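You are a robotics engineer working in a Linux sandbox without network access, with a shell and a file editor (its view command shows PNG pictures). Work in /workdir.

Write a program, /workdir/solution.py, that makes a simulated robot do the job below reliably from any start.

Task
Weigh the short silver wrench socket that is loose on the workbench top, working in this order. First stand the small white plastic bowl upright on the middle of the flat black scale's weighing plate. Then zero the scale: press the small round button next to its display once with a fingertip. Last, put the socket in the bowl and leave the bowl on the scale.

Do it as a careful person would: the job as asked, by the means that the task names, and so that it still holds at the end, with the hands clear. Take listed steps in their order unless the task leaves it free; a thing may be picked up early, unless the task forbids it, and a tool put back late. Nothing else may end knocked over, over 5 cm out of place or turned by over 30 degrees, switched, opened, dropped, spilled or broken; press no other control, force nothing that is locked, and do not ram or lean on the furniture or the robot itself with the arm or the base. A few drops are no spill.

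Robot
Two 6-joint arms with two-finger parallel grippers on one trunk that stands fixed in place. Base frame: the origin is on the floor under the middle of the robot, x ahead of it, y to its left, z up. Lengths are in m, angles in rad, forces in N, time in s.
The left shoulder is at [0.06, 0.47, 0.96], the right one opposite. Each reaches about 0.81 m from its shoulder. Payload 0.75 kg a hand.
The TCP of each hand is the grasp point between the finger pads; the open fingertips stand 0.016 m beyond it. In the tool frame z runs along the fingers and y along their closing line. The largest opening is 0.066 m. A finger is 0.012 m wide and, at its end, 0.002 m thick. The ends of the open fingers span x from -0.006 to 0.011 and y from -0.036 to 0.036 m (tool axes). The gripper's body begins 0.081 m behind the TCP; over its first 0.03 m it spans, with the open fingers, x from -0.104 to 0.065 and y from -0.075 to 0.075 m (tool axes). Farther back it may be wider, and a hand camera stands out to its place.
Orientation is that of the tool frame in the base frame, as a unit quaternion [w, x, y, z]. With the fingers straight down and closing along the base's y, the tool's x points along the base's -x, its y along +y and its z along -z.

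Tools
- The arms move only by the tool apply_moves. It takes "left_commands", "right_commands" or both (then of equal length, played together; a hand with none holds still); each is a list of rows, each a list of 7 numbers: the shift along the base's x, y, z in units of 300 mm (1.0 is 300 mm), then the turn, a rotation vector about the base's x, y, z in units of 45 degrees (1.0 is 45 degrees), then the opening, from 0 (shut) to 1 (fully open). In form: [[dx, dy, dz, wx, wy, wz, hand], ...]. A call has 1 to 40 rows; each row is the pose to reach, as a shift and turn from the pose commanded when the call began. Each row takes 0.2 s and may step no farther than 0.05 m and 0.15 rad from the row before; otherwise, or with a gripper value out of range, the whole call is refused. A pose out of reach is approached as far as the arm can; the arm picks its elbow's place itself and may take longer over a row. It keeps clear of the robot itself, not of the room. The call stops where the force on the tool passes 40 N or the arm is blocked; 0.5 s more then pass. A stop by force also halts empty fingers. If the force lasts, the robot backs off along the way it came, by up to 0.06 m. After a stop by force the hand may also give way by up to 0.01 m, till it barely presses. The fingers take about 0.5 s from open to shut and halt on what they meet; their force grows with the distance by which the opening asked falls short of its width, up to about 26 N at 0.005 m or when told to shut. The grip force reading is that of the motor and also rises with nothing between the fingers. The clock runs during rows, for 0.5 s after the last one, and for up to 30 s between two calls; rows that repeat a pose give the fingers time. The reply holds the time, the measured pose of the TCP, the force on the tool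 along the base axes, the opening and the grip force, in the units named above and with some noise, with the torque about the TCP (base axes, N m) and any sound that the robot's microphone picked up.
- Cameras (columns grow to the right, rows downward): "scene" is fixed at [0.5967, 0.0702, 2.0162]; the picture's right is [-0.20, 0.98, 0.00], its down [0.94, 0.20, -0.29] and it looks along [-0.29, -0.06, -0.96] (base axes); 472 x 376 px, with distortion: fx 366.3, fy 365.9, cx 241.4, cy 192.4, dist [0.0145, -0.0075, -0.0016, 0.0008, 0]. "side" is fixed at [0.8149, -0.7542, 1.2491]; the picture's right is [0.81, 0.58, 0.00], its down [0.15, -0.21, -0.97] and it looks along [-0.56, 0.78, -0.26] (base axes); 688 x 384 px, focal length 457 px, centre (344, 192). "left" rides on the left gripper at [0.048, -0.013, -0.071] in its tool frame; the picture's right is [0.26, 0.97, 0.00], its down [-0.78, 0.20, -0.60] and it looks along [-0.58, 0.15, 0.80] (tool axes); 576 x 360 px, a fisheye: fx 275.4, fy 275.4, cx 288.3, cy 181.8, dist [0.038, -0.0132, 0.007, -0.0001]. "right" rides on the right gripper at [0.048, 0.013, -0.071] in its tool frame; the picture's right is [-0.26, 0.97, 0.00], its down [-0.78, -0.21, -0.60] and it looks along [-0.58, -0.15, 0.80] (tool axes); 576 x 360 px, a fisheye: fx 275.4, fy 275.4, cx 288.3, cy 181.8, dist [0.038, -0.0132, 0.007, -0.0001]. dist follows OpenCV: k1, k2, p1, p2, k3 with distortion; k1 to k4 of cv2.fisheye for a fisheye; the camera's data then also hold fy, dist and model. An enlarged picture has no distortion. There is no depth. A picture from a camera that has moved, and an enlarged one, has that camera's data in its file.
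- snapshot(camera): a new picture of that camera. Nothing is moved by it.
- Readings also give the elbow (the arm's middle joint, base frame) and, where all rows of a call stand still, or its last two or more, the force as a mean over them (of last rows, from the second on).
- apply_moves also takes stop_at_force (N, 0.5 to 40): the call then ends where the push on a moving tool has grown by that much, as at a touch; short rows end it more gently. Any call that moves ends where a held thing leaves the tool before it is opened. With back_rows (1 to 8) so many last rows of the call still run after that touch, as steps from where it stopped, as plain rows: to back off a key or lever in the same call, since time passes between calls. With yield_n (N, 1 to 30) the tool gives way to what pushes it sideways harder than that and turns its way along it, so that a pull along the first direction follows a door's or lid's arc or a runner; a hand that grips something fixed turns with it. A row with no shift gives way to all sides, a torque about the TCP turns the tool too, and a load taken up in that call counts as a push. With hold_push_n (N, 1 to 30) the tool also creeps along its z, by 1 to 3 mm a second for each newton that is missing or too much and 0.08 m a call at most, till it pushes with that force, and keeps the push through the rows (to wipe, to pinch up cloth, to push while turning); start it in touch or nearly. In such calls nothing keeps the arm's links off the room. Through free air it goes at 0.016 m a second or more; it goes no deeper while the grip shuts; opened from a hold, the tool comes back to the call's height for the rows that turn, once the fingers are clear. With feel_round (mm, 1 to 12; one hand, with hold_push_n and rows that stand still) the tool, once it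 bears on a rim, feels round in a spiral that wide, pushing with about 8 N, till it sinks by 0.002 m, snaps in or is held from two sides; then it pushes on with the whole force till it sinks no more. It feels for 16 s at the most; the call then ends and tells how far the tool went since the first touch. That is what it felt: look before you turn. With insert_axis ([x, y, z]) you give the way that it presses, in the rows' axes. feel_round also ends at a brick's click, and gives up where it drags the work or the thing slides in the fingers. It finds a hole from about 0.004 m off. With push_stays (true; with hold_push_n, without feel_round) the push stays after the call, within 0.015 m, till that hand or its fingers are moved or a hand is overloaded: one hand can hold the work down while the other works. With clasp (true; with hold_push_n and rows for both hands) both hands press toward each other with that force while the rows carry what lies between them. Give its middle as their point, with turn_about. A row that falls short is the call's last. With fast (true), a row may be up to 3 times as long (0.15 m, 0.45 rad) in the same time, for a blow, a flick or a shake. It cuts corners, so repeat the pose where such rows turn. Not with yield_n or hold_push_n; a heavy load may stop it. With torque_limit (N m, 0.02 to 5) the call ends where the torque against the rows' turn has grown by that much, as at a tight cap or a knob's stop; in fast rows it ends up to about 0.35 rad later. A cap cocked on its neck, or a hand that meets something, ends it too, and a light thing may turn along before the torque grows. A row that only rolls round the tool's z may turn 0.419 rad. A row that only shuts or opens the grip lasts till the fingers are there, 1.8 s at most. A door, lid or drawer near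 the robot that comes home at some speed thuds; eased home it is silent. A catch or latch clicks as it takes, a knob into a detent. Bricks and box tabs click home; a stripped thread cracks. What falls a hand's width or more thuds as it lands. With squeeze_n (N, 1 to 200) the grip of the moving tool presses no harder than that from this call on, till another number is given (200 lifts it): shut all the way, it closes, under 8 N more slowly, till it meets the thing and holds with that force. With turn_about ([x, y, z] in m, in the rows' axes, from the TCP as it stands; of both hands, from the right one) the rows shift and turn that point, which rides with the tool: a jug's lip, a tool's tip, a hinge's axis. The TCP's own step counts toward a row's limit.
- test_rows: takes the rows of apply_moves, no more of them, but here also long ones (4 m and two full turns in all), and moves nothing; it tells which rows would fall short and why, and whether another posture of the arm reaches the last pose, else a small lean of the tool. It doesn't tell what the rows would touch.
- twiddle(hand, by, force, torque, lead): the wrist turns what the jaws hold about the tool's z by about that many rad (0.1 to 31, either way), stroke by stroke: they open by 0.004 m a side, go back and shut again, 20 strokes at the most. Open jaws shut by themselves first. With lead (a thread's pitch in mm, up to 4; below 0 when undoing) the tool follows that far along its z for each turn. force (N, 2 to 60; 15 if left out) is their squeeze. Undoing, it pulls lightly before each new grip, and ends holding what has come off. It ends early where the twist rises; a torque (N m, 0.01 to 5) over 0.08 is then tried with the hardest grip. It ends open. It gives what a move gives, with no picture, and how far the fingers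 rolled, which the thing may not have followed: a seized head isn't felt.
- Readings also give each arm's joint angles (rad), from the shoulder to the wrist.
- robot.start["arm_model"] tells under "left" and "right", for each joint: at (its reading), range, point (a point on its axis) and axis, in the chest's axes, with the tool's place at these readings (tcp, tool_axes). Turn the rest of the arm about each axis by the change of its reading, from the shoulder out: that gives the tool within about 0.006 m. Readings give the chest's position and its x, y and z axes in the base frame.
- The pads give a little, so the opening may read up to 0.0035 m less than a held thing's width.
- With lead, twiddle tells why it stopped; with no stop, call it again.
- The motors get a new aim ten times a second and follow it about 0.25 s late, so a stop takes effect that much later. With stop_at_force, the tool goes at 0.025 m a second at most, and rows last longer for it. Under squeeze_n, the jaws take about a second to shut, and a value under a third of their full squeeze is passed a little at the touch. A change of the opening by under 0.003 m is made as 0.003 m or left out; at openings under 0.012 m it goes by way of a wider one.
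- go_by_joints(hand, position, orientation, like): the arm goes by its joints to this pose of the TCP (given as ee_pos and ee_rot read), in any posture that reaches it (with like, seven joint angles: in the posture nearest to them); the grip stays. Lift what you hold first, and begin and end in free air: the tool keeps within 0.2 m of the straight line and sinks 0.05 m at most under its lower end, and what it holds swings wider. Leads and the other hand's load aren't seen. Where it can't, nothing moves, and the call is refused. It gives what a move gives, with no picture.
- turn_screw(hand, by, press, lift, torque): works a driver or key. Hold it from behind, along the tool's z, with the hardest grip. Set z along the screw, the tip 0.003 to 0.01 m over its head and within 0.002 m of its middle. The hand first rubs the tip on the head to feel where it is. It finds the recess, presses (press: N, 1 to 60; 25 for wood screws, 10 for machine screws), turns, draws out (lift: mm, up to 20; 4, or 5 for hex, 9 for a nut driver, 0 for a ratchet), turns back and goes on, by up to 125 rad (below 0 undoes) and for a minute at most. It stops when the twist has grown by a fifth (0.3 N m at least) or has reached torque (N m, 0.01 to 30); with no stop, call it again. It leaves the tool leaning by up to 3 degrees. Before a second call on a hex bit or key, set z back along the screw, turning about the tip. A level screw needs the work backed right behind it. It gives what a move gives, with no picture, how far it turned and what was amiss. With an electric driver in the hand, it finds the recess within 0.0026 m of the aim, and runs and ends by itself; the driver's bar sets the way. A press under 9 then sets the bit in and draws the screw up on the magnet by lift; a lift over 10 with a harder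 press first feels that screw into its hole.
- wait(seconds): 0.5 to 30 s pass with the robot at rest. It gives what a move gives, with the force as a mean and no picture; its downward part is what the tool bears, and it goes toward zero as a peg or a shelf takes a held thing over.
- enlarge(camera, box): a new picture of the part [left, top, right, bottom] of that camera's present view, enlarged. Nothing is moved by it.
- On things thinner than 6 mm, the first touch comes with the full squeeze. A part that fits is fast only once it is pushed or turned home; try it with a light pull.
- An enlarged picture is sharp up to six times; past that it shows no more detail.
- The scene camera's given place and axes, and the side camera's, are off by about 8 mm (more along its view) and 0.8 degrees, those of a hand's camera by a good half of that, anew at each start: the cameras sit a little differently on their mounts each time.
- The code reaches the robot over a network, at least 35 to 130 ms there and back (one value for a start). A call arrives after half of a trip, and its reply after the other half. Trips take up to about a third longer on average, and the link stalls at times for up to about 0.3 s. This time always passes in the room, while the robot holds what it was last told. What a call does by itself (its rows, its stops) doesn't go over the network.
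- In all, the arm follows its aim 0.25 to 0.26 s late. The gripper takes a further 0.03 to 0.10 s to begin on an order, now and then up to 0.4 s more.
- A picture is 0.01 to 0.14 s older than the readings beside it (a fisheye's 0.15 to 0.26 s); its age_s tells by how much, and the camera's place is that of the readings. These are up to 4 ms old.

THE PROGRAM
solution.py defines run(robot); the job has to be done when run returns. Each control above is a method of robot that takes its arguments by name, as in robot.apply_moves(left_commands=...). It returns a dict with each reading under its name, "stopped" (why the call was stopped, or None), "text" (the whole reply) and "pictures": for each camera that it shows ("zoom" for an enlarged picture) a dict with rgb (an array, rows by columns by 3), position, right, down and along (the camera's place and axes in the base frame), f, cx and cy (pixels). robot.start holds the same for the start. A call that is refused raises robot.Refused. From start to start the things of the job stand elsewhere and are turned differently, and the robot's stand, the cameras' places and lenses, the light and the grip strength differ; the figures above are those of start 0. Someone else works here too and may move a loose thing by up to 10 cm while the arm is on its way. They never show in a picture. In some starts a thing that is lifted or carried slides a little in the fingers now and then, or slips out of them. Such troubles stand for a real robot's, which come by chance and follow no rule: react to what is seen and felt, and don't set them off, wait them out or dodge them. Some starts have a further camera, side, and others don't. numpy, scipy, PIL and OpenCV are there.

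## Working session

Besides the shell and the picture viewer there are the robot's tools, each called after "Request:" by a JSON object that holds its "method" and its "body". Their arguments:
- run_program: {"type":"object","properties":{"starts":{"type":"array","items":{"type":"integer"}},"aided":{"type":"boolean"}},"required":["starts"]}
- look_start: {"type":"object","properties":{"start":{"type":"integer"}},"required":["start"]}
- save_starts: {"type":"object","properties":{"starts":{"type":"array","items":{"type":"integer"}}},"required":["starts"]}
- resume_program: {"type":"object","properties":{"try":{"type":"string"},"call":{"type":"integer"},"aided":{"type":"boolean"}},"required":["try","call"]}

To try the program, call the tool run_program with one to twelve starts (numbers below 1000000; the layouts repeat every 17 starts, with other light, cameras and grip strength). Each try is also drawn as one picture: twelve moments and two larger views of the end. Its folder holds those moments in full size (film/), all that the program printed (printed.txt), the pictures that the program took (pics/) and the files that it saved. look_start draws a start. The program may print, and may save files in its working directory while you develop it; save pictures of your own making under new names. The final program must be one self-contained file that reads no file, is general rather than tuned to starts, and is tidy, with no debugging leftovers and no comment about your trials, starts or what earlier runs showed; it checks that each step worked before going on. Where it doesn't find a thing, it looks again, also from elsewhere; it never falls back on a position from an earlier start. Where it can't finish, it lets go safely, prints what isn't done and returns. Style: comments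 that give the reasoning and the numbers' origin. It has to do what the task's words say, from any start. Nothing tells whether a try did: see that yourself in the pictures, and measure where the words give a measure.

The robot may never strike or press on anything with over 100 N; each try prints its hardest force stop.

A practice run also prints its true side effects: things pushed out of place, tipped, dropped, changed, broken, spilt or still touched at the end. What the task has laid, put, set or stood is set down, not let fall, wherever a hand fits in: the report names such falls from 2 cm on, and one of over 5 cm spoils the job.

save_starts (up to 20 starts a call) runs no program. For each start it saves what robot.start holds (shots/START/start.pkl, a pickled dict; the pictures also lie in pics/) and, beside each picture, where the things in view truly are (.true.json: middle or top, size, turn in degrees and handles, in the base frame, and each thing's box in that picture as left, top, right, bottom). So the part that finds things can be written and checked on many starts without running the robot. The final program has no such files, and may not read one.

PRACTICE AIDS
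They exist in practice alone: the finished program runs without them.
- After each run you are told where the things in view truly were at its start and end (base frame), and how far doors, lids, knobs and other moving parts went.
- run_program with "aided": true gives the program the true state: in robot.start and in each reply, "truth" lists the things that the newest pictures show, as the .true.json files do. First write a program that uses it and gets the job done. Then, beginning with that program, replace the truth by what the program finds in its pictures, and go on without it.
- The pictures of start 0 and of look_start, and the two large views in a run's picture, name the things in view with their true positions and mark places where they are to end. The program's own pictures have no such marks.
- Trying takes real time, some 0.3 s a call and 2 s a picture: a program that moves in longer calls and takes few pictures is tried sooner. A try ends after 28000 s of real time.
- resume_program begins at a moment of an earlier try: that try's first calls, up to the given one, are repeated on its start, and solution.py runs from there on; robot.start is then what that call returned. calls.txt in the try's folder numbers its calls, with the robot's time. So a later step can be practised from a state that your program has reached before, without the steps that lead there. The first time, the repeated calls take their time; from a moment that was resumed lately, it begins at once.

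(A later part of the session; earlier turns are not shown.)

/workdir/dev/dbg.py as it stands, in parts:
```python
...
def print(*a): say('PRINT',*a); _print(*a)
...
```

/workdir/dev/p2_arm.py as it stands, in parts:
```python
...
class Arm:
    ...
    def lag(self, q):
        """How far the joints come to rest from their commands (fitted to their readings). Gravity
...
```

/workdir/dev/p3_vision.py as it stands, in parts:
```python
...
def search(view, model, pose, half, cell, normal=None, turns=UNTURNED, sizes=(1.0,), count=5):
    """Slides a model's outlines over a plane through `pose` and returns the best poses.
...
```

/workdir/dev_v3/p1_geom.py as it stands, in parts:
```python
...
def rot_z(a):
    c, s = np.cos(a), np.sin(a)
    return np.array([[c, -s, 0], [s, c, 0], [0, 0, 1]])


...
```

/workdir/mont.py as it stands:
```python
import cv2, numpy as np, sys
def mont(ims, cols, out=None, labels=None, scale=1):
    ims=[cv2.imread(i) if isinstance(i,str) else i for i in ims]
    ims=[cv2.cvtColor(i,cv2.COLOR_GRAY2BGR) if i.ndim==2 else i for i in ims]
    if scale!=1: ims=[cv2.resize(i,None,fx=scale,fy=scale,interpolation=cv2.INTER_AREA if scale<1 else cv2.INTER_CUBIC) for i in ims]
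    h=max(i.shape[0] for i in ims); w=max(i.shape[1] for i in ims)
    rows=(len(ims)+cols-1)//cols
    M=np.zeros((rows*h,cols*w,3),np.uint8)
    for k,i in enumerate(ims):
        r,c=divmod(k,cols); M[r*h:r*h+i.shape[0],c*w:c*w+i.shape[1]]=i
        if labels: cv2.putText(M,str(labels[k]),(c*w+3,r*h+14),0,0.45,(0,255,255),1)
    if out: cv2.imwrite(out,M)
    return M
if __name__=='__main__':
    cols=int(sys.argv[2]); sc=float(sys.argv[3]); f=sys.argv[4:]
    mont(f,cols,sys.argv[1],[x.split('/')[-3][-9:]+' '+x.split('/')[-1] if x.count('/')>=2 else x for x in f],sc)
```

Request:
{"method": "run_program", "body": {"starts": [39,40,41,42,43,44,45,46,47,48,49,50], "aided": true}}

```text
start 39: the program ran to its end; ended at 118 s after 84 calls; force stops 0; side effects: none; picture: runs/017_start39/film.png
truly, at the start (base frame, m): plastic bowl middle [0.477, 0.134, 0.938], turned 83.0 degrees; parts scale pan top [0.538, -0.06, 0.918], turned -90.0 degrees; parts scale tare button middle [0.434, -0.115, 0.919], slid to -0.0 (shut 0.0, open 0.002); socket middle [0.613, -0.349, 0.92], turned -170.0 degrees; parts scale middle [0.52, -0.06, 0.909], turned -90.0 degrees; woodworking vise jaw middle [0.325, -0.32, 0.835], slid to 0.0 (shut -0.12, open 0.044); green mat middle [0.565, -0.36, 0.904], turned -90.0 degrees; woodworking vise handle middle [0.272, -0.324, 0.741], turned to 0.0 degrees (shut 0.0, open 360.0)
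truly, at the end (base frame, m): plastic bowl middle [0.538, -0.06, 0.956], turned 70.0 degrees; parts scale pan top [0.538, -0.06, 0.918], turned -90.0 degrees; parts scale tare button middle [0.434, -0.115, 0.919], slid to -0.0 (shut 0.0, open 0.002); socket middle [0.551, -0.051, 0.936], turned -142.0 degrees; woodworking vise jaw middle [0.325, -0.32, 0.835], slid to 0.0 (shut -0.12, open 0.044); pliers jaw middle [0.523, -0.573, 0.908], turned to 0.0 degrees (shut 0.0, open 28.0); combination pliers middle [0.525, -0.593, 0.908], turned -8.0 degrees; green mat middle [0.565, -0.36, 0.904], turned -90.0 degrees; woodworking vise handle middle [0.272, -0.324, 0.741], turned to 0.0 degrees (shut 0.0, open 360.0)
truly, parts that move: parts scale tare button slides from 0 (shut) to 2 (open) mm: -0 at the start, -0 to 2 on the way, -0 at the end; woodworking vise jaw slides from -120 (shut) to 44 (open) mm: 0 at the start, 0 to 0 on the way, 0 at the end; woodworking vise handle turns from 0 (shut) to 360 (open) degrees: 0 at the start, 0 to 0 on the way, 0 at the end; pliers jaw turns from 0 (shut) to 28 (open) degrees: 0 at the start, 0 to 0 on the way, 0 at the end; right top bench drawer slides from 0 (shut) to 451 (open) mm: 0 at the start, 0 to 0 on the way, 0 at the end
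Done: the socket is in the bowl, on the scale that was zeroed with that bowl.

start 40: the program ran to its end; ended at 155 s after 112 calls; force stops 0; side effects: none; picture: runs/017_start40/film.png
truly, at the start (base frame, m): plastic bowl middle [0.434, 0.258, 0.938], turned 94.0 degrees; parts scale pan top [0.488, 0.09, 0.918], turned -90.0 degrees; parts scale tare button middle [0.384, 0.035, 0.919], slid to -0.0 (shut 0.0, open 0.002); socket middle [0.474, -0.132, 0.92], turned 71.0 degrees; combination pliers middle [0.475, -0.443, 0.908], turned -8.0 degrees; pliers jaw middle [0.473, -0.423, 0.908], turned to 0.0 degrees (shut 0.0, open 28.0); parts scale middle [0.47, 0.09, 0.909], turned -90.0 degrees; green mat middle [0.515, -0.21, 0.904], turned -90.0 degrees; sandpaper sheet middle [0.612, -0.627, 0.903], its own corners [[0.482, -0.541, 0.903], [0.622, -0.783, 0.903], [0.743, -0.713, 0.903], [0.603, -0.471, 0.903]], 100% lying open; wooden lath middle [0.63, -0.61, 0.913], turned -78.0 degrees; woodworking vise jaw middle [0.275, -0.17, 0.835], slid to 0.0 (shut -0.12, open 0.044)
truly, at the end (base frame, m): plastic bowl middle [0.486, 0.091, 0.956], turned 90.0 degrees; parts scale pan top [0.488, 0.09, 0.918], turned -90.0 degrees; parts scale tare button middle [0.384, 0.035, 0.919], slid to -0.0 (shut 0.0, open 0.002); socket middle [0.489, 0.09, 0.936], turned 82.0 degrees; pliers jaw middle [0.473, -0.423, 0.908], turned to 0.0 degrees (shut 0.0, open 28.0); combination pliers middle [0.475, -0.443, 0.908], turned -8.0 degrees; woodworking vise jaw middle [0.275, -0.17, 0.835], slid to 0.0 (shut -0.12, open 0.044); green mat middle [0.515, -0.21, 0.904], turned -90.0 degrees
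truly, parts that move: parts scale tare button slides from 0 (shut) to 2 (open) mm: -0 at the start, -0 to 2 on the way, -0 at the end; pliers jaw turns from 0 (shut) to 28 (open) degrees: 0 at the start, 0 to 0 on the way, 0 at the end; woodworking vise jaw slides from -120 (shut) to 44 (open) mm: 0 at the start, 0 to 0 on the way, 0 at the end; right top bench drawer slides from 0 (shut) to 451 (open) mm: 0 at the start, 0 to 0 on the way, 0 at the end; woodworking vise handle turns from 0 (shut) to 360 (open) degrees: 0 at the start, 0 to 0 on the way, 0 at the end
Trouble: the bowl has been moved.
Done: the socket is in the bowl, on the scale that was zeroed with that bowl.

start 41: the program ran to its end; ended at 185 s after 124 calls; force stops 2, the hardest at 40 N; side effects: none; picture: runs/017_start41/film.png
truly, at the start (base frame, m): plastic bowl middle [0.54, 0.066, 0.938], turned 167.0 degrees; parts scale pan top [0.538, -0.11, 0.918], turned -90.0 degrees; parts scale tare button middle [0.434, -0.165, 0.919], slid to -0.0 (shut 0.0, open 0.002); socket middle [0.602, -0.416, 0.92], turned -126.0 degrees; woodworking vise jaw middle [0.325, -0.37, 0.835], slid to 0.0 (shut -0.12, open 0.044); parts scale middle [0.52, -0.11, 0.909], turned -90.0 degrees; green mat middle [0.565, -0.41, 0.904], turned -90.0 degrees; woodworking vise handle middle [0.272, -0.374, 0.741], turned to 0.0 degrees (shut 0.0, open 360.0)
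truly, at the end (base frame, m): plastic bowl middle [0.538, -0.109, 0.956], turned 161.0 degrees; parts scale pan top [0.538, -0.11, 0.918], turned -90.0 degrees; parts scale tare button middle [0.434, -0.165, 0.919], slid to -0.0 (shut 0.0, open 0.002); socket middle [0.551, -0.097, 0.936], turned -91.0 degrees; woodworking vise jaw middle [0.325, -0.37, 0.835], slid to 0.0 (shut -0.12, open 0.044); pliers jaw middle [0.523, -0.623, 0.908], turned to 0.0 degrees (shut 0.0, open 28.0); green mat middle [0.565, -0.41, 0.904], turned -90.0 degrees; combination pliers middle [0.525, -0.643, 0.908], turned -8.0 degrees; woodworking vise handle middle [0.272, -0.374, 0.741], turned to 0.0 degrees (shut 0.0, open 360.0)
truly, parts that move: parts scale tare button slides from 0 (shut) to 2 (open) mm: -0 at the start, -0 to 2 on the way, -0 at the end; woodworking vise jaw slides from -120 (shut) to 44 (open) mm: 0 at the start, 0 to 0 on the way, 0 at the end; woodworking vise handle turns from 0 (shut) to 360 (open) degrees: 0 at the start, 0 to 0 on the way, 0 at the end; pliers jaw turns from 0 (shut) to 28 (open) degrees: 0 at the start, 0 to 0 on the way, 0 at the end; right top bench drawer slides from 0 (shut) to 451 (open) mm: 0 at the start, 0 to 0 on the way, 0 at the end
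Trouble: the right arm was stopped: stopped in row 3 (right hand): the force on the tool passed its limit at 40 N (the readings are from after the stop); the commanded pose is now the measured one.
Trouble: the right arm was stopped: stopped in row 4 (right hand): the force on the tool passed its limit at 40 N (the readings are from after the stop); the commanded pose is now the measured one.
Done: the socket is in the bowl, on the scale that was zeroed with that bowl.

start 42: the program ran to its end; ended at 121 s after 84 calls; force stops 0; side effects: none; picture: runs/017_start42/film.png
truly, at the start (base frame, m): plastic bowl middle [0.453, 0.124, 0.938], turned 26.0 degrees; parts scale pan top [0.538, -0.06, 0.918], turned -90.0 degrees; parts scale tare button middle [0.434, -0.115, 0.919], slid to -0.0 (shut 0.0, open 0.002); socket middle [0.588, -0.306, 0.92], turned 120.0 degrees; woodworking vise jaw middle [0.325, -0.32, 0.835], slid to 0.0 (shut -0.12, open 0.044); parts scale middle [0.52, -0.06, 0.909], turned -90.0 degrees; green mat middle [0.565, -0.36, 0.904], turned -90.0 degrees; woodworking vise handle middle [0.272, -0.324, 0.741], turned to 0.0 degrees (shut 0.0, open 360.0)
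truly, at the end (base frame, m): plastic bowl middle [0.54, -0.06, 0.956], turned 25.0 degrees; parts scale pan top [0.538, -0.06, 0.918], turned -90.0 degrees; parts scale tare button middle [0.434, -0.115, 0.919], slid to -0.0 (shut 0.0, open 0.002); socket middle [0.551, -0.049, 0.936], turned 133.0 degrees; woodworking vise jaw middle [0.325, -0.32, 0.835], slid to 0.0 (shut -0.12, open 0.044); pliers jaw middle [0.523, -0.573, 0.908], turned to 0.0 degrees (shut 0.0, open 28.0); combination pliers middle [0.525, -0.593, 0.908], turned -8.0 degrees; green mat middle [0.565, -0.36, 0.904], turned -90.0 degrees; woodworking vise handle middle [0.272, -0.324, 0.741], turned to 0.0 degrees (shut 0.0, open 360.0)
truly, parts that move: parts scale tare button slides from 0 (shut) to 2 (open) mm: -0 at the start, -0 to 2 on the way, -0 at the end; woodworking vise jaw slides from -120 (shut) to 44 (open) mm: 0 at the start, 0 to 0 on the way, 0 at the end; woodworking vise handle turns from 0 (shut) to 360 (open) degrees: 0 at the start, 0 to 0 on the way, 0 at the end; pliers jaw turns from 0 (shut) to 28 (open) degrees: 0 at the start, 0 to 0 on the way, 0 at the end; right top bench drawer slides from 0 (shut) to 451 (open) mm: 0 at the start, 0 to 0 on the way, 0 at the end
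Done: the socket is in the bowl, on the scale that was zeroed with that bowl.

start 43: the program ran to its end; ended at 144 s after 107 calls; force stops 0; side effects: none; picture: runs/017_start43/film.png
truly, at the start (base frame, m): plastic bowl middle [0.442, 0.288, 0.938], turned 174.0 degrees; parts scale pan top [0.488, 0.09, 0.918], turned -90.0 degrees; parts scale tare button middle [0.384, 0.035, 0.919], slid to -0.0 (shut 0.0, open 0.002); socket middle [0.552, -0.254, 0.92], turned -53.0 degrees; parts scale middle [0.47, 0.09, 0.909], turned -90.0 degrees; woodworking vise jaw middle [0.275, -0.17, 0.835], slid to 0.0 (shut -0.12, open 0.044); green mat middle [0.515, -0.21, 0.904], turned -90.0 degrees; woodworking vise handle middle [0.222, -0.174, 0.741], turned to 0.0 degrees (shut 0.0, open 360.0)
truly, at the end (base frame, m): plastic bowl middle [0.489, 0.09, 0.956], turned 151.0 degrees; parts scale pan top [0.488, 0.09, 0.918], turned -90.0 degrees; parts scale tare button middle [0.384, 0.035, 0.919], slid to -0.0 (shut 0.0, open 0.002); socket middle [0.497, 0.086, 0.936], turned -13.0 degrees; combination pliers middle [0.475, -0.443, 0.908], turned -8.0 degrees; pliers jaw middle [0.473, -0.423, 0.908], turned to 0.0 degrees (shut 0.0, open 28.0); woodworking vise jaw middle [0.275, -0.17, 0.835], slid to 0.0 (shut -0.12, open 0.044); green mat middle [0.515, -0.21, 0.904], turned -90.0 degrees
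truly, parts that move: parts scale tare button slides from 0 (shut) to 2 (open) mm: -0 at the start, -0 to 2 on the way, -0 at the end; woodworking vise jaw slides from -120 (shut) to 44 (open) mm: 0 at the start, 0 to 0 on the way, 0 at the end; woodworking vise handle turns from 0 (shut) to 360 (open) degrees: 0 at the start, 0 to 0 on the way, 0 at the end; pliers jaw turns from 0 (shut) to 28 (open) degrees: 0 at the start, 0 to 0 on the way, 0 at the end; right top bench drawer slides from 0 (shut) to 451 (open) mm: 0 at the start, 0 to 0 on the way, 0 at the end
Done: the socket is in the bowl, on the scale that was zeroed with that bowl.

start 44: the program ran to its end; ended at 185 s after 136 calls; force stops 0; side effects: none; picture: runs/017_start44/film.png
truly, at the start (base frame, m): plastic bowl middle [0.427, 0.261, 0.938], turned -90.0 degrees; parts scale pan top [0.488, 0.09, 0.918], turned -90.0 degrees; parts scale tare button middle [0.384, 0.035, 0.919], slid to -0.0 (shut 0.0, open 0.002); socket middle [0.558, -0.171, 0.92], turned -149.0 degrees; combination pliers middle [0.475, -0.443, 0.908], turned -8.0 degrees; pliers jaw middle [0.473, -0.423, 0.908], turned to 0.0 degrees (shut 0.0, open 28.0); parts scale middle [0.47, 0.09, 0.909], turned -90.0 degrees; green mat middle [0.515, -0.21, 0.904], turned -90.0 degrees; sandpaper sheet middle [0.612, -0.627, 0.903], its own corners [[0.482, -0.541, 0.903], [0.622, -0.783, 0.903], [0.743, -0.713, 0.903], [0.603, -0.471, 0.903]], 100% lying open; wooden lath middle [0.63, -0.61, 0.913], turned -78.0 degrees; woodworking vise jaw middle [0.275, -0.17, 0.835], slid to 0.0 (shut -0.12, open 0.044)
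truly, at the end (base frame, m): plastic bowl middle [0.489, 0.084, 0.956], turned -106.0 degrees; parts scale pan top [0.488, 0.09, 0.918], turned -90.0 degrees; parts scale tare button middle [0.384, 0.035, 0.919], slid to -0.0 (shut 0.0, open 0.002); socket middle [0.496, 0.079, 0.936], turned -122.0 degrees; pliers jaw middle [0.473, -0.423, 0.908], turned to 0.0 degrees (shut 0.0, open 28.0); combination pliers middle [0.475, -0.443, 0.908], turned -8.0 degrees; woodworking vise jaw middle [0.275, -0.17, 0.835], slid to 0.0 (shut -0.12, open 0.044); green mat middle [0.515, -0.21, 0.904], turned -90.0 degrees
truly, parts that move: parts scale tare button slides from 0 (shut) to 2 (open) mm: -0 at the start, -0 to 2 on the way, -0 at the end; pliers jaw turns from 0 (shut) to 28 (open) degrees: 0 at the start, 0 to 0 on the way, 0 at the end; woodworking vise jaw slides from -120 (shut) to 44 (open) mm: 0 at the start, 0 to 0 on the way, 0 at the end; right top bench drawer slides from 0 (shut) to 451 (open) mm: 0 at the start, 0 to 0 on the way, 0 at the end; woodworking vise handle turns from 0 (shut) to 360 (open) degrees: 0 at the start, 0 to 0 on the way, 0 at the end
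Trouble: the right arm was stopped: stopped in row 6 (right hand): the held thing left the tool; the commanded pose is now the measured one.
Done: the socket is in the bowl, on the scale that was zeroed with that bowl.

start 45: the program ran to its end; ended at 110 s after 82 calls; force stops 0; side effects: none; picture: runs/017_start45/film.png
truly, at the start (base frame, m): plastic bowl middle [0.558, 0.128, 0.938], turned -112.0 degrees; parts scale pan top [0.538, -0.06, 0.918], turned -90.0 degrees; parts scale tare button middle [0.434, -0.115, 0.919], slid to -0.0 (shut 0.0, open 0.002); socket middle [0.505, -0.253, 0.92], turned -63.0 degrees; parts scale middle [0.52, -0.06, 0.909], turned -90.0 degrees; woodworking vise jaw middle [0.325, -0.32, 0.835], slid to 0.0 (shut -0.12, open 0.044)
truly, at the end (base frame, m): plastic bowl middle [0.535, -0.059, 0.956], turned -125.0 degrees; parts scale pan top [0.538, -0.06, 0.918], turned -90.0 degrees; parts scale tare button middle [0.434, -0.115, 0.919], slid to -0.0 (shut 0.0, open 0.002); socket middle [0.551, -0.048, 0.936], turned -46.0 degrees; woodworking vise jaw middle [0.325, -0.32, 0.835], slid to 0.0 (shut -0.12, open 0.044); pliers jaw middle [0.523, -0.573, 0.908], turned to 0.0 degrees (shut 0.0, open 28.0); combination pliers middle [0.525, -0.593, 0.908], turned -8.0 degrees; green mat middle [0.565, -0.36, 0.904], turned -90.0 degrees; woodworking vise handle middle [0.272, -0.324, 0.741], turned to 0.0 degrees (shut 0.0, open 360.0)
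truly, parts that move: parts scale tare button slides from 0 (shut) to 2 (open) mm: -0 at the start, -0 to 2 on the way, -0 at the end; woodworking vise jaw slides from -120 (shut) to 44 (open) mm: 0 at the start, 0 to 0 on the way, 0 at the end; pliers jaw turns from 0 (shut) to 28 (open) degrees: 0 at the start, 0 to 0 on the way, 0 at the end; woodworking vise handle turns from 0 (shut) to 360 (open) degrees: 0 at the start, 0 to 0 on the way, 0 at the end; right top bench drawer slides from 0 (shut) to 451 (open) mm: 0 at the start, 0 to 0 on the way, 0 at the end
Done: the socket is in the bowl, on the scale that was zeroed with that bowl.

start 46: the program ran to its end; ended at 169 s after 118 calls; force stops 0; side effects: none; picture: runs/017_start46/film.png
truly, at the start (base frame, m): plastic bowl middle [0.565, 0.082, 0.938], turned -174.0 degrees; parts scale pan top [0.538, -0.11, 0.918], turned -90.0 degrees; parts scale tare button middle [0.434, -0.165, 0.919], slid to -0.0 (shut 0.0, open 0.002); socket middle [0.632, -0.428, 0.92], turned -134.0 degrees; parts scale middle [0.52, -0.11, 0.909], turned -90.0 degrees; woodworking vise jaw middle [0.325, -0.37, 0.835], slid to 0.0 (shut -0.12, open 0.044); green mat middle [0.565, -0.41, 0.904], turned -90.0 degrees
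truly, at the end (base frame, m): plastic bowl middle [0.537, -0.107, 0.956], turned 163.0 degrees; parts scale pan top [0.538, -0.11, 0.918], turned -90.0 degrees; parts scale tare button middle [0.434, -0.165, 0.919], slid to -0.0 (shut 0.0, open 0.002); socket middle [0.548, -0.098, 0.936], turned -101.0 degrees; woodworking vise jaw middle [0.325, -0.37, 0.835], slid to 0.0 (shut -0.12, open 0.044); pliers jaw middle [0.523, -0.623, 0.908], turned to 0.0 degrees (shut 0.0, open 28.0); green mat middle [0.565, -0.41, 0.904], turned -90.0 degrees; combination pliers middle [0.525, -0.643, 0.908], turned -8.0 degrees; woodworking vise handle middle [0.272, -0.374, 0.741], turned to 0.0 degrees (shut 0.0, open 360.0)
truly, parts that move: parts scale tare button slides from 0 (shut) to 2 (open) mm: -0 at the start, -0 to 2 on the way, -0 at the end; woodworking vise jaw slides from -120 (shut) to 44 (open) mm: 0 at the start, 0 to 0 on the way, 0 at the end; pliers jaw turns from 0 (shut) to 28 (open) degrees: 0 at the start, 0 to 0 on the way, 0 at the end; woodworking vise handle turns from 0 (shut) to 360 (open) degrees: 0 at the start, 0 to 0 on the way, 0 at the end; right top bench drawer slides from 0 (shut) to 451 (open) mm: 0 at the start, 0 to 0 on the way, 0 at the end
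Trouble: the bowl has been moved.
Done: the socket is in the bowl, on the scale that was zeroed with that bowl.

start 47: the program ran to its end; ended at 115 s after 83 calls; force stops 0; side effects: socket was let fall 2 cm into its place; picture: runs/017_start47/film.png
truly, at the start (base frame, m): plastic bowl middle [0.546, 0.167, 0.938], turned -89.0 degrees; parts scale pan top [0.538, -0.01, 0.918], turned -90.0 degrees; parts scale tare button middle [0.434, -0.065, 0.919], slid to -0.0 (shut 0.0, open 0.002); socket middle [0.532, -0.201, 0.92], turned 145.0 degrees; parts scale middle [0.52, -0.01, 0.909], turned -90.0 degrees; woodworking vise jaw middle [0.325, -0.27, 0.835], slid to 0.0 (shut -0.12, open 0.044); green mat middle [0.565, -0.31, 0.904], turned -90.0 degrees; woodworking vise handle middle [0.272, -0.274, 0.741], turned to 0.0 degrees (shut 0.0, open 360.0)
truly, at the end (base frame, m): plastic bowl middle [0.538, -0.004, 0.956], turned -101.0 degrees; parts scale pan top [0.538, -0.01, 0.918], turned -90.0 degrees; parts scale tare button middle [0.434, -0.065, 0.919], slid to -0.0 (shut 0.0, open 0.002); socket middle [0.55, 0.008, 0.936], turned 159.0 degrees; pliers jaw middle [0.523, -0.523, 0.908], turned to 0.0 degrees (shut 0.0, open 28.0); combination pliers middle [0.525, -0.543, 0.908], turned -8.0 degrees; woodworking vise jaw middle [0.325, -0.27, 0.835], slid to 0.0 (shut -0.12, open 0.044); green mat middle [0.565, -0.31, 0.904], turned -90.0 degrees
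truly, parts that move: parts scale tare button slides from 0 (shut) to 2 (open) mm: -0 at the start, -0 to 2 on the way, -0 at the end; woodworking vise jaw slides from -120 (shut) to 44 (open) mm: 0 at the start, 0 to 0 on the way, 0 at the end; woodworking vise handle turns from 0 (shut) to 360 (open) degrees: 0 at the start, 0 to 0 on the way, 0 at the end; pliers jaw turns from 0 (shut) to 28 (open) degrees: 0 at the start, 0 to 0 on the way, 0 at the end; right top bench drawer slides from 0 (shut) to 451 (open) mm: 0 at the start, 0 to 0 on the way, 0 at the end
Done: the socket is in the bowl, on the scale that was zeroed with that bowl.

start 48: the program ran to its end; ended at 148 s after 114 calls; force stops 0; side effects: none; picture: runs/017_start48/film.png
truly, at the start (base frame, m): plastic bowl middle [0.485, 0.262, 0.938], turned 177.0 degrees; parts scale pan top [0.488, 0.09, 0.918], turned -90.0 degrees; parts scale tare button middle [0.384, 0.035, 0.919], slid to -0.0 (shut 0.0, open 0.002); socket middle [0.441, -0.161, 0.92], turned -47.0 degrees; combination pliers middle [0.475, -0.443, 0.908], turned -8.0 degrees; pliers jaw middle [0.473, -0.423, 0.908], turned to 0.0 degrees (shut 0.0, open 28.0); parts scale middle [0.47, 0.09, 0.909], turned -90.0 degrees; green mat middle [0.515, -0.21, 0.904], turned -90.0 degrees; sandpaper sheet middle [0.612, -0.627, 0.903], its own corners [[0.482, -0.541, 0.903], [0.622, -0.783, 0.903], [0.743, -0.713, 0.903], [0.603, -0.471, 0.903]], 100% lying open; wooden lath middle [0.63, -0.61, 0.913], turned -78.0 degrees; woodworking vise jaw middle [0.275, -0.17, 0.835], slid to 0.0 (shut -0.12, open 0.044)
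truly, at the end (base frame, m): plastic bowl middle [0.487, 0.088, 0.956], turned 159.0 degrees; parts scale pan top [0.488, 0.09, 0.918], turned -90.0 degrees; parts scale tare button middle [0.384, 0.035, 0.919], slid to -0.0 (shut 0.0, open 0.002); socket middle [0.494, 0.081, 0.936], turned -27.0 degrees; pliers jaw middle [0.473, -0.423, 0.908], turned to 0.0 degrees (shut 0.0, open 28.0); combination pliers middle [0.475, -0.443, 0.908], turned -8.0 degrees; woodworking vise jaw middle [0.275, -0.17, 0.835], slid to 0.0 (shut -0.12, open 0.044); green mat middle [0.515, -0.21, 0.904], turned -90.0 degrees
truly, parts that move: parts scale tare button slides from 0 (shut) to 2 (open) mm: -0 at the start, -0 to 2 on the way, -0 at the end; pliers jaw turns from 0 (shut) to 28 (open) degrees: 0 at the start, 0 to 0 on the way, 0 at the end; woodworking vise jaw slides from -120 (shut) to 44 (open) mm: 0 at the start, 0 to 0 on the way, 0 at the end; right top bench drawer slides from 0 (shut) to 451 (open) mm: 0 at the start, 0 to 0 on the way, 0 at the end; woodworking vise handle turns from 0 (shut) to 360 (open) degrees: 0 at the start, 0 to 0 on the way, 0 at the end
Done: the socket is in the bowl, on the scale that was zeroed with that bowl.

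start 49: the program ran to its end; ended at 162 s after 125 calls; force stops 0; side effects: none; picture: runs/017_start49/film.png
truly, at the start (base frame, m): plastic bowl middle [0.396, 0.276, 0.938], turned -20.0 degrees; parts scale pan top [0.488, 0.09, 0.918], turned -90.0 degrees; parts scale tare button middle [0.384, 0.035, 0.919], slid to -0.0 (shut 0.0, open 0.002); socket middle [0.507, -0.205, 0.92], turned -168.0 degrees; combination pliers middle [0.475, -0.443, 0.908], turned -8.0 degrees; pliers jaw middle [0.473, -0.423, 0.908], turned to 0.0 degrees (shut 0.0, open 28.0); parts scale middle [0.47, 0.09, 0.909], turned -90.0 degrees; green mat middle [0.515, -0.21, 0.904], turned -90.0 degrees; sandpaper sheet middle [0.612, -0.627, 0.903], its own corners [[0.482, -0.541, 0.903], [0.622, -0.783, 0.903], [0.743, -0.713, 0.903], [0.603, -0.471, 0.903]], 100% lying open; wooden lath middle [0.63, -0.61, 0.913], turned -78.0 degrees; woodworking vise jaw middle [0.275, -0.17, 0.835], slid to 0.0 (shut -0.12, open 0.044)
truly, at the end (base frame, m): plastic bowl middle [0.49, 0.088, 0.956], turned -29.0 degrees; parts scale pan top [0.488, 0.09, 0.918], turned -90.0 degrees; parts scale tare button middle [0.384, 0.035, 0.919], slid to -0.0 (shut 0.0, open 0.002); socket middle [0.497, 0.081, 0.936], turned -138.0 degrees; combination pliers middle [0.475, -0.443, 0.908], turned -8.0 degrees; pliers jaw middle [0.473, -0.423, 0.908], turned to 0.0 degrees (shut 0.0, open 28.0); woodworking vise jaw middle [0.275, -0.17, 0.835], slid to 0.0 (shut -0.12, open 0.044); green mat middle [0.515, -0.21, 0.904], turned -90.0 degrees
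truly, parts that move: parts scale tare button slides from 0 (shut) to 2 (open) mm: -0 at the start, -0 to 2 on the way, -0 at the end; pliers jaw turns from 0 (shut) to 28 (open) degrees: 0 at the start, 0 to 0 on the way, 0 at the end; woodworking vise jaw slides from -120 (shut) to 44 (open) mm: 0 at the start, 0 to 0 on the way, 0 at the end; right top bench drawer slides from 0 (shut) to 451 (open) mm: 0 at the start, 0 to 0 on the way, 0 at the end; woodworking vise handle turns from 0 (shut) to 360 (open) degrees: 0 at the start, 0 to 0 on the way, 0 at the end
Trouble: the bowl is not where it was.
Done: the socket is in the bowl, on the scale that was zeroed with that bowl.

start 50: the program ran to its end; ended at 111 s after 83 calls; force stops 0; side effects: socket was let fall 3 cm into its place; picture: runs/017_start50/film.png
truly, at the start (base frame, m): plastic bowl middle [0.54, 0.166, 0.938], turned -84.0 degrees; parts scale pan top [0.588, -0.01, 0.918], turned -90.0 degrees; parts scale tare button middle [0.484, -0.065, 0.919], slid to -0.0 (shut 0.0, open 0.002); socket middle [0.576, -0.328, 0.92], turned -111.0 degrees; woodworking vise jaw middle [0.375, -0.27, 0.835], slid to 0.0 (shut -0.12, open 0.044); parts scale middle [0.57, -0.01, 0.909], turned -90.0 degrees; woodworking vise handle middle [0.322, -0.274, 0.741], turned to 0.0 degrees (shut 0.0, open 360.0)
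truly, at the end (base frame, m): plastic bowl middle [0.587, -0.012, 0.956], turned -92.0 degrees; parts scale pan top [0.588, -0.01, 0.918], turned -90.0 degrees; parts scale tare button middle [0.484, -0.065, 0.919], slid to -0.0 (shut 0.0, open 0.002); socket middle [0.593, -0.006, 0.936], turned -83.0 degrees; woodworking vise jaw middle [0.375, -0.27, 0.835], slid to 0.0 (shut -0.12, open 0.044); pliers jaw middle [0.573, -0.523, 0.908], turned to 0.0 degrees (shut 0.0, open 28.0); combination pliers middle [0.575, -0.543, 0.908], turned -8.0 degrees
truly, parts that move: parts scale tare button slides from 0 (shut) to 2 (open) mm: -0 at the start, -0 to 2 on the way, -0 at the end; woodworking vise jaw slides from -120 (shut) to 44 (open) mm: 0 at the start, 0 to 0 on the way, 0 at the end; woodworking vise handle turns from 0 (shut) to 360 (open) degrees: 0 at the start, 0 to 0 on the way, 0 at the end; pliers jaw turns from 0 (shut) to 28 (open) degrees: 0 at the start, 0 to 0 on the way, 0 at the end; right top bench drawer slides from 0 (shut) to 451 (open) mm: 0 at the start, 0 to 0 on the way, 0 at the end
Done: the socket is in the bowl, on the scale that was zeroed with that bowl.
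```

```bash
cd /workdir/dev; sed 's/  */ /g; s/\[ /[/g' ../runs/017_start41/log.txt | cut -c1-165 | sed -n 8,95p | grep -v -E "scale scene|find scale"
```

```text
 6.4 locate#9 bowl scene OK seen 1.00 match 1.00 -guess [1.3 -1.3 9.2] tilt 0.4 -true [-8.2 4.2 16.9] 0
 6.4 find bowl [533.1 72.4 983.7]
 6.4 off centre False [4.3 175.4]
 6.4 plan carry the bowl to the plate [1.9261, 'right'] 0.2s
 13.8 move#11 r to [452. 21.3 1044.6] lean 34 bend 0.60 err [0.1 -0.1 0.6] F [-10.5 -11.4 -2.2] w 0.0661
 14.9 locate#13 bowl hand OK seen 0.72 match 1.00 -guess [5.1 -9.9 -11.5] tilt 2.9 -true [-1.7 -3.5 -3.8] 0
 14.9 locate#14 bowl scene OK seen 0.68 match 1.00 -guess [-1.6 -2.4 10. ] tilt 0.2 -true [-8.5 3.9 17.7] 0
 14.9 moved? bowl False
 14.9 adjust r [-8.7 10.5 7.5] [-0.5 -2.8 0. ]
 14.9 plan carry the bowl to the plate [1.9619, 'right'] 0.0s
 17.3 move#15 r to [461.6 41.3 1011.3] lean 34 bend 0.53 err [0.5 -0.5 -1.2] F [-21.7 -23.2 -6.9] w 0.0549
 18.4 locate#17 bowl hand OK seen 0.47 match 1.00 -guess [-0.4 0.7 -0.1] tilt 0.2 -true [-7.3 7.1 7.6] 0
 18.4 adjust r [-8.2 9.8 7.8] [-0.6 -2.7 0. ]
 21.2 move#18 r to [471.3 61.3 978. ] lean 34 bend 0.41 err [0.1 -0.4 -0.9] F [-20.8 -25.1 -5.9] w 0.0549
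 21.2 settle [0.1 -0.4 -0.9]
 22.7 TRUE plastic bowl [539. 62. 939.] by [-1. -4. 1.] tilt 1 yaw 162.0
 22.7 grip 0.0 0.0018
 23.9 TRUE plastic bowl [538. 60. 943.] by [-1. -2. 4.] tilt 1 yaw 162.0
 23.9 CALL 20 apply_moves stopped in row 3 (right hand): the force on the tool passed its limit at 40 N (the readings are from after the stop); the commanded pose is
 23.9 PRINT Trouble: the right arm was stopped: stopped in row 3 (right hand): the force on the tool passed its limit at 40 N (the readings are from after the stop);
 25.5 TRUE plastic bowl [535. 57. 976.] by [-3. -3. 33.] tilt 2 yaw 162.0
 25.5 move#21 r to [466.6 56.4 1002.3] lean 34 bend 0.39 err [0.8 1.4 12.4] F [0.9 1.1 -8.9] w 0.0018
 26.9 TRUE plastic bowl [536. 58. 973.] by [1. 1. -3.] tilt 3 yaw 162.0
 26.9 move#22 r to [467.7 57.7 998.1] lean 34 bend 0.39 err [1.3 1.3 13.4] F [-24.7 -27.2 -9.9] w 0.0018
 29.1 TRUE plastic bowl [540. 64. 957.] by [4. 6. -16.] tilt 3 yaw 162.0
 29.1 move#23 r to [472.1 62.7 978.1] lean 34 bend 0.39 err [1.4 1.5 17.2] F [-7.9 -7.9 0.7] w 0.0018
 30.8 TRUE plastic bowl [543. 68. 938.] by [3. 4. -19.] tilt 0 yaw 169.0
 30.8 grip 0.0138 0.014
 33.9 move#25 r to [453.8 42.2 1064.6] lean 35 bend 0.36 err [0.8 2.1 15.1] F [-0.5 0.1 -9.9] w 0.0140
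 39.6 move#26 r to [251.7 -460.4 1167.6] lean 3 bend 1.48 err [1.9 1.6 15.5] F [11.3 1.1 9.1] w 0.0655
 40.5 locate#29 bowl scene OK seen 1.00 match 1.00 -guess [1.1 0.2 9.2] tilt 0.4 -true [-8.2 3.7 16.9] 0
 40.5 find bowl [536.2 74. 983.7]
 40.5 off centre False [7.3 177. ]
 40.5 plan carry the bowl to the plate [2.0131, 'right'] 0.1s
 46.9 move#31 r to [455.1 22.9 1044.6] lean 34 bend 0.58 err [-0.7 -0.4 -0.3] F [-18.4 -21.7 -8.2] w 0.0655
 48.0 locate#33 bowl hand OK seen 0.54 match 1.00 -guess [0.3 -0.3 0.2] tilt 0.2 -true [-6.5 5.7 7.9] 0
 48.0 locate#34 bowl scene OK seen 0.69 match 1.00 -guess [-1.6 -2.6 10.2] tilt 0.2 -true [-8.4 3.4 17.9] 0
 48.0 moved? bowl False
 48.0 adjust r [-8.5 10.2 7.6] [-0.7 -2.8 0. ]
 48.0 plan carry the bowl to the plate [2.0091, 'right'] 0.0s
 50.5 move#35 r to [464.7 42.9 1011.3] lean 34 bend 0.50 err [0.1 -0.6 -0.7] F [-17.3 -20.2 -4.3] w 0.0546
 51.6 locate#37 bowl hand OK seen 0.47 match 1.00 -guess [-0.3 -0.1 -0.1] tilt 0.5 -true [-7.1 5.9 7.6] 0
 51.6 adjust r [-8.2 10.1 7.6] [-0.2 -2.7 -0. ]
 54.2 move#38 r to [474.3 62.9 978. ] lean 34 bend 0.34 err [-0.6 -0.2 -2.1] F [-24.7 -27.9 -6.7] w 0.0546
 54.2 settle [-0.6 -0.2 -2.1]
 55.5 TRUE plastic bowl [539. 60. 938.] by [-4. -8. 0.] tilt 0 yaw 162.0
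 55.5 grip 0.0 0.0018
 56.9 TRUE plastic bowl [538. 59. 951.] by [-1. -1. 13.] tilt 1 yaw 162.0
 56.9 CALL 40 apply_moves stopped in row 4 (right hand): the force on the tool passed its limit at 40 N (the readings are from after the stop); the commanded pose is
 56.9 PRINT Trouble: the right arm was stopped: stopped in row 4 (right hand): the force on the tool passed its limit at 40 N (the readings are from after the stop);
 58.5 TRUE plastic bowl [537. 56. 978.] by [-1. -3. 27.] tilt 2 yaw 162.0
 58.5 move#41 r to [467. 56.6 1009.4] lean 34 bend 0.32 err [1.2 1.4 12.8] F [9.4 11.4 -4.1] w 0.0018
 59.9 TRUE plastic bowl [539. 58. 968.] by [2. 2. -10.] tilt 3 yaw 162.0
 59.9 move#42 r to [468.9 58. 996.6] lean 33 bend 0.34 err [1.6 1.9 15.6] F [-14.5 -16.6 -3.3] w 0.0018
 62.1 TRUE plastic bowl [543. 62. 949.] by [4. 4. -19.] tilt 3 yaw 162.0
 62.1 move#43 r to [473.3 62.9 976.6] lean 33 bend 0.34 err [0.9 1. 15.8] F [-3.6 -3.5 4.2] w 0.0018
 63.9 TRUE plastic bowl [544. 65. 938.] by [1. 3. -11.] tilt 0 yaw 162.0
 63.9 grip 0.0138 0.014
 67.1 move#45 r to [454.6 42.1 1065.6] lean 35 bend 0.34 err [1.6 0.9 16.1] F [-1.1 -2.1 -9.5] w 0.0140
 72.9 move#46 r to [251.7 -460.1 1167.4] lean 3 bend 1.48 err [1.9 1.8 15.6] F [11.4 1.6 9.2] w 0.0655
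 73.8 locate#49 bowl scene OK seen 1.00 match 1.00 -guess [-1.3 -2.7 9.3] tilt 0.4 -true [-8.3 3.8 17. ] 0
 73.8 find bowl [537.1 71. 983.7]
 73.8 off centre False [8.3 174.1]
 73.8 plan carry the bowl to the plate [1.9809, 'right'] 0.1s
 83.4 move#52 r to [486.1 -10.1 1044.6] lean 34 bend 0.56 err [-1. -0.2 -0.9] F [-18.8 -23. -9.2] w 0.0655
 84.5 locate#54 bowl hand OK seen 0.89 match 0.97 -guess [0.7 -2.6 -2.5] tilt 0.9 -true [-6.2 3.4 5.2] 0
 84.5 locate#55 bowl scene OK seen 0.71 match 1.00 -guess [-1.7 -2.5 10.1] tilt 0.2 -true [-8.5 3.5 17.8] 0
 84.5 moved? bowl False
 84.5 adjust r [-9.9 12.5 9. ] [-0.1 -3.6 -0. ]
 84.5 plan carry the bowl to the plate [2.6633, 'right'] 0.0s
 87.2 move#56 r to [498.5 1.2 1005.5] lean 43 bend 0.75 err [-0.5 0.3 -2.4] F [5.8 5.9 6.8] w 0.0546
 88.3 locate#58 bowl hand OK seen 0.82 match 0.96 -guess [1.1 -1.7 -2. ] tilt 0.2 -true [-5.7 4.3 5.8] 0
 88.3 adjust r [-11.1 14.2 10.8] [-0.1 -3.8 -0. ]
 90.9 move#59 r to [524.2 9.7 976. ] lean 43 bend 0.63 err [-0.8 -0.3 -0.8] F [-20.6 -22.1 -3.3] w 0.0546
 90.9 settle [-0.8 -0.3 -0.8]
 92.4 TRUE plastic bowl [537. 64. 941.] by [-7. -1. 3.] tilt 3 yaw 171.0
 92.4 grip 0.0 0.0038
 94.4 TRUE plastic bowl [533. 59. 966.] by [-4. -5. 25.] tilt 3 yaw 172.0
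 94.4 move#61 r to [521.3 6.7 1006. ] lean 43 bend 0.59 err [-0.3 -0.4 -2.7] F [-1.2 -0.1 -10.6] w 0.0038
 95.5 locate#63 bowl hand OK seen 0.49 match 1.00 -guess [-10. -0.9 1.6] tilt 1.4 -true [-10.3 6.2 8.2] 3
 98.9 TRUE plastic bowl [538. -110. 982.] by [4. -169. 15.] tilt 2 yaw 161.0
 98.9 move#64 r to [514.8 -160.9 1023.6] lean 41 bend 1.25 err [-0.9 1.2 -1.8] F [16.7 15.6 2.3] w 0.0038
```

View /workdir/runs/017_start41/film.png

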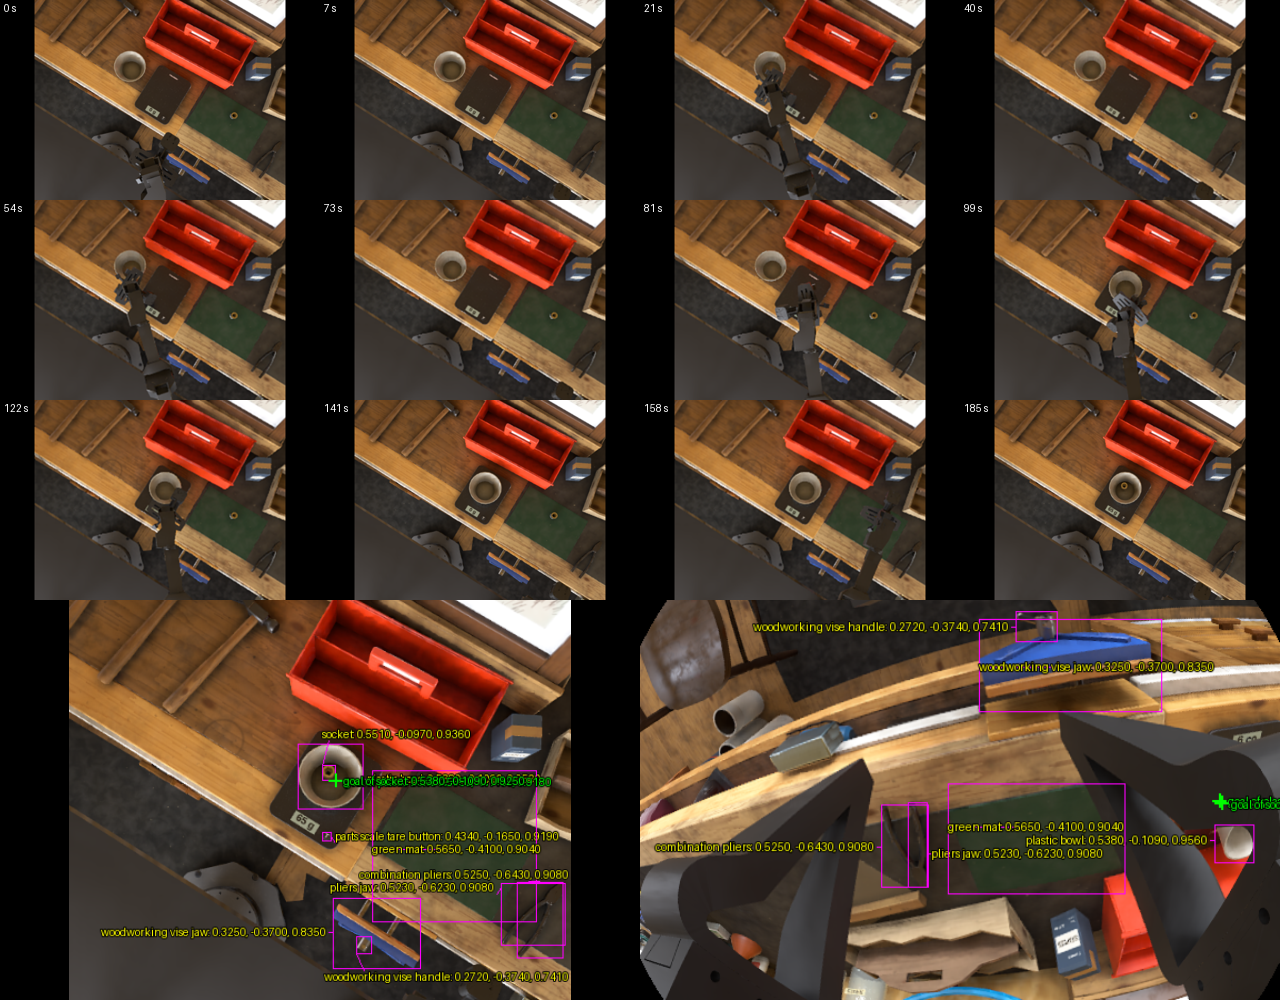

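```bash
cd /workdir/dev; cat > an_f.py <<'E'
exec(open('/workdir/dev/lib.py').read())
R=[]
for d in sorted(glob.glob('/workdir/runs/01[5-9]_*')+glob.glob('/workdir/runs/02*')):
    try: L=pickle.load(open(d+'/lag.pkl','rb'))
    except Exception: continue
    M=[re.search(r'err \[([^\]]*)\] F \[([^\]]*)\]',l) for l in open(d+'/log.txt') if ' move#' in l]
    if len(M)!=len(L): 
        print('skip',d,len(M),len(L)); continue
    for m,(side,_,load,anch,cmd,read,way,path) in zip(M,L):
        e=np.array(m[1].split(),float); F=np.array(m[2].split(),float)
        if anch and e[2]>6: continue
        Fl=rot_z(read[0]).T@F
        R.append((int(d.split('start')[1]),side=='right',way[1],way[2],read[2],*Fl,np.linalg.norm(F),*(read-cmd)[1:3],read[1],load))
R=np.array(R,float); np.save('/tmp/F.npy',R)
for w1 in (1,-1):
  for w2 in (-1,1):
    for lo,hi in ((0,.3),(.3,.45),(.45,.6),(.6,.8),(.8,1.1),(1.1,3)):
        m=(R[:,2]==w1)&(R[:,3]==w2)&(R[:,4]>=lo)&(R[:,4]<hi)
        if m.any(): print('sh %+d el %+d bend %.2f n %3d  radial %5.1f ± %4.1f  z %5.1f |F| max %.0f'%(w1,w2,lo,m.sum(),R[m,5].mean(),R[m,5].std(),R[m,7].mean(),R[m,8].max()))
print([(int(s),int(R[R[:,0]==s,8].max())) for s in np.unique(R[:,0])])
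E
python an_f.py; grep -l "passed its limit" ../runs/0*/log.txt
```

```text
sh +1 el -1 bend 0.00 n   9  radial   8.5 ± 12.4  z  -3.4 |F| max 29
sh +1 el -1 bend 0.30 n   5  radial  20.9 ±  4.7  z   2.3 |F| max 30
sh +1 el -1 bend 0.45 n  40  radial   6.0 ±  9.3  z  -6.2 |F| max 39
sh +1 el -1 bend 0.60 n  30  radial  -0.5 ±  2.2  z  -8.8 |F| max 11
sh +1 el -1 bend 0.80 n  39  radial  -0.4 ±  1.2  z  -8.8 |F| max 11
sh +1 el -1 bend 1.10 n  58  radial   0.7 ±  1.5  z  -9.1 |F| max 11
sh +1 el +1 bend 0.00 n   5  radial  11.6 ± 11.5  z  -2.7 |F| max 33
sh +1 el +1 bend 0.30 n   6  radial  19.6 ± 16.2  z   1.6 |F| max 39
sh +1 el +1 bend 0.45 n  14  radial  25.5 ± 10.4  z   3.4 |F| max 39
sh +1 el +1 bend 0.60 n  37  radial  30.7 ±  2.3  z   5.6 |F| max 35
sh +1 el +1 bend 0.80 n  14  radial  24.7 ±  2.3  z   3.6 |F| max 30
sh +1 el +1 bend 1.10 n 206  radial  10.6 ±  2.8  z   8.1 |F| max 24
sh -1 el -1 bend 0.00 n  38  radial -21.7 ± 10.8  z  -5.6 |F| max 36
sh -1 el -1 bend 0.30 n  30  radial -25.0 ± 11.5  z  -7.3 |F| max 38
sh -1 el -1 bend 0.45 n  82  radial -20.4 ± 10.5  z  -4.7 |F| max 35
sh -1 el -1 bend 0.60 n  44  radial -23.3 ±  6.4  z  -6.1 |F| max 32
sh -1 el -1 bend 0.80 n  33  radial -19.7 ±  2.6  z  -5.3 |F| max 27
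sh -1 el -1 bend 1.10 n  60  radial -14.7 ±  2.5  z  -2.9 |F| max 21
sh -1 el +1 bend 0.00 n  14  radial  -7.8 ± 17.0  z   1.7 |F| max 32
sh -1 el +1 bend 0.30 n  24  radial -10.1 ± 14.6  z   1.9 |F| max 32
sh -1 el +1 bend 0.45 n  21  radial  -7.4 ± 12.4  z   1.1 |F| max 30
sh -1 el +1 bend 0.60 n  50  radial   2.6 ±  7.4  z   6.0 |F| max 28
sh -1 el +1 bend 0.80 n  42  radial   3.9 ±  2.3  z   6.4 |F| max 18
sh -1 el +1 bend 1.10 n  88  radial   2.2 ±  2.2  z   6.4 |F| max 17
[(18, 35), (20, 39), (22, 30), (23, 38), (25, 31), (26, 31), (27, 33), (28, 38), (29, 35), (30, 33), (31, 33), (32, 32), (33, 32), (34, 36), (35, 35), (36, 34), (37, 34), (38, 35), (39, 33), (40, 32), (41, 38), (42, 33), (43, 33), (44, 33), (45, 36), (46, 34), (47, 31), (48, 32), (49, 31), (50, 31)]
../runs/017_start41/log.txt
```

```bash
cd /workdir/dev; python - <<'E'
import numpy as np
np.set_printoptions(precision=1,suppress=True,linewidth=200)
R=np.load('/tmp/F.npy')
# envelope against bend
for lo in np.arange(0.15,0.95,0.05):
    m=(R[:,4]>=lo)&(R[:,4]<lo+0.05)
    a=m&(R[:,2]==1)&(R[:,3]==1); b=m&(R[:,2]==-1)&(R[:,3]==-1)
    print('%.2f'%lo,'++',np.sort(R[a,8])[::-1][:7],'--',np.sort(R[b,8])[::-1][:9])
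# per start & arm: level at park (++ at bend 1.48)
for s in np.unique(R[:,0]):
    o=[]
    for side in (0,1):
        m=(R[:,0]==s)&(R[:,1]==side)&(R[:,2]==1)&(R[:,3]==1)&(R[:,4]>1.4)
        o.append(np.median(R[m,8]) if m.any() else 0)
    print(int(s),np.array(o),end='; ')
E
```

```text
0.15 ++ [] -- [25.2]
0.20 ++ [13.7  8.7  7.2] -- [33.  31.9 31.  30.2 29.4 28.7 28.1 27.6 26.8]
0.25 ++ [33.2 10. ] -- [35.8 31.  31.  31.  30.6 30.6 30.3 30.3 29.9]
0.30 ++ [13.9  7.4] -- [35.8 33.6 31.4 30.6 29.5 27.7 13.5  5.1]
0.35 ++ [36.4 33.   7.9] -- [38.1 37.9 35.2 34.9 34.3 32.7 31.9 31.3 13.7]
0.40 ++ [38.9] -- [35.2 33.4 33.3 33.1 32.1 31.9 29.8 29.5 28.8]
0.45 ++ [39.2 25.5 24.9 20.2 10.2] -- [34.4 33.9 33.6 32.8 32.5 31.7 30.2 26.9 22.9]
0.50 ++ [36.3 35.5 34.1 33.3 32.2 10.2] -- [34.6 32.5 31.8 31.7 31.7 31.5 31.2 29.1 29. ]
0.55 ++ [34.9 22.2 11.1] -- [31.6 31.1 30.9 30.2 29.9 29.9 29.6 29.5 29.3]
0.60 ++ [35.4 35.  34.2 33.3 28.5 27.6 22.2] -- [31.7 31.4 30.5 30.4 29.5 29.3 28.9 28.9 28.6]
0.65 ++ [34.  32.8 32.2 32.1 31.5 31.2 31.1] -- [29.9 28.7 27.9 25.7 24.3 23.6 22.8  5.5]
0.70 ++ [33.2 32.9 32.5 32.5 32.4 32.2 32.1] -- [29.4 27.6 24.2 24.1 23.9 23.6 13.4  4.9]
0.75 ++ [31.5 31.1 31.1 30.9 30.9 30.7 30.7] -- [25.6 25.1 23.3 22.6 22.6 21.7 19.5]
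0.80 ++ [29.8] -- [26.7 25.6 22.9 22.7 19.4]
0.85 ++ [28.5 28.1 27.2] -- [24.  22.2 21.9 20.6 20.1 19.7 18.2]
0.90 ++ [22.5] -- [23.9 22.6 22.  21.4 20.8 20.3 20.  19.2]
18 [14.5 15.7]; 20 [13.4 13.8]; 22 [13.4 12.5]; 23 [13.7 11.9]; 25 [14.9 12.3]; 26 [14.1 12.2]; 27 [12.3 11.5]; 28 [14.5 12.6]; 29 [12.6 14.2]; 30 [11.6 14.1]; 31 [13.5 12.5]; 32 [12.6 12.1]; 33 [11.3 12.8]; 34 [12.2 14.2]; 35 [14.3 14. ]; 36 [12.3 13.9]; 37 [13.3 13.5]; 38 [14.3 13.9]; 39 [13.4 12.2]; 40 [13.5 11.4]; 41 [11.9 14.6]; 42 [13.9 13.1]; 43 [13.9 12.8]; 44 [11.9 12.5]; 45 [13.9 12.3]; 46 [12.8 14.4]; 47 [11.2 14.2]; 48 [12.6 12.3]; 49 [13.4 11.8]; 50 [11.8 13.6]; 
```

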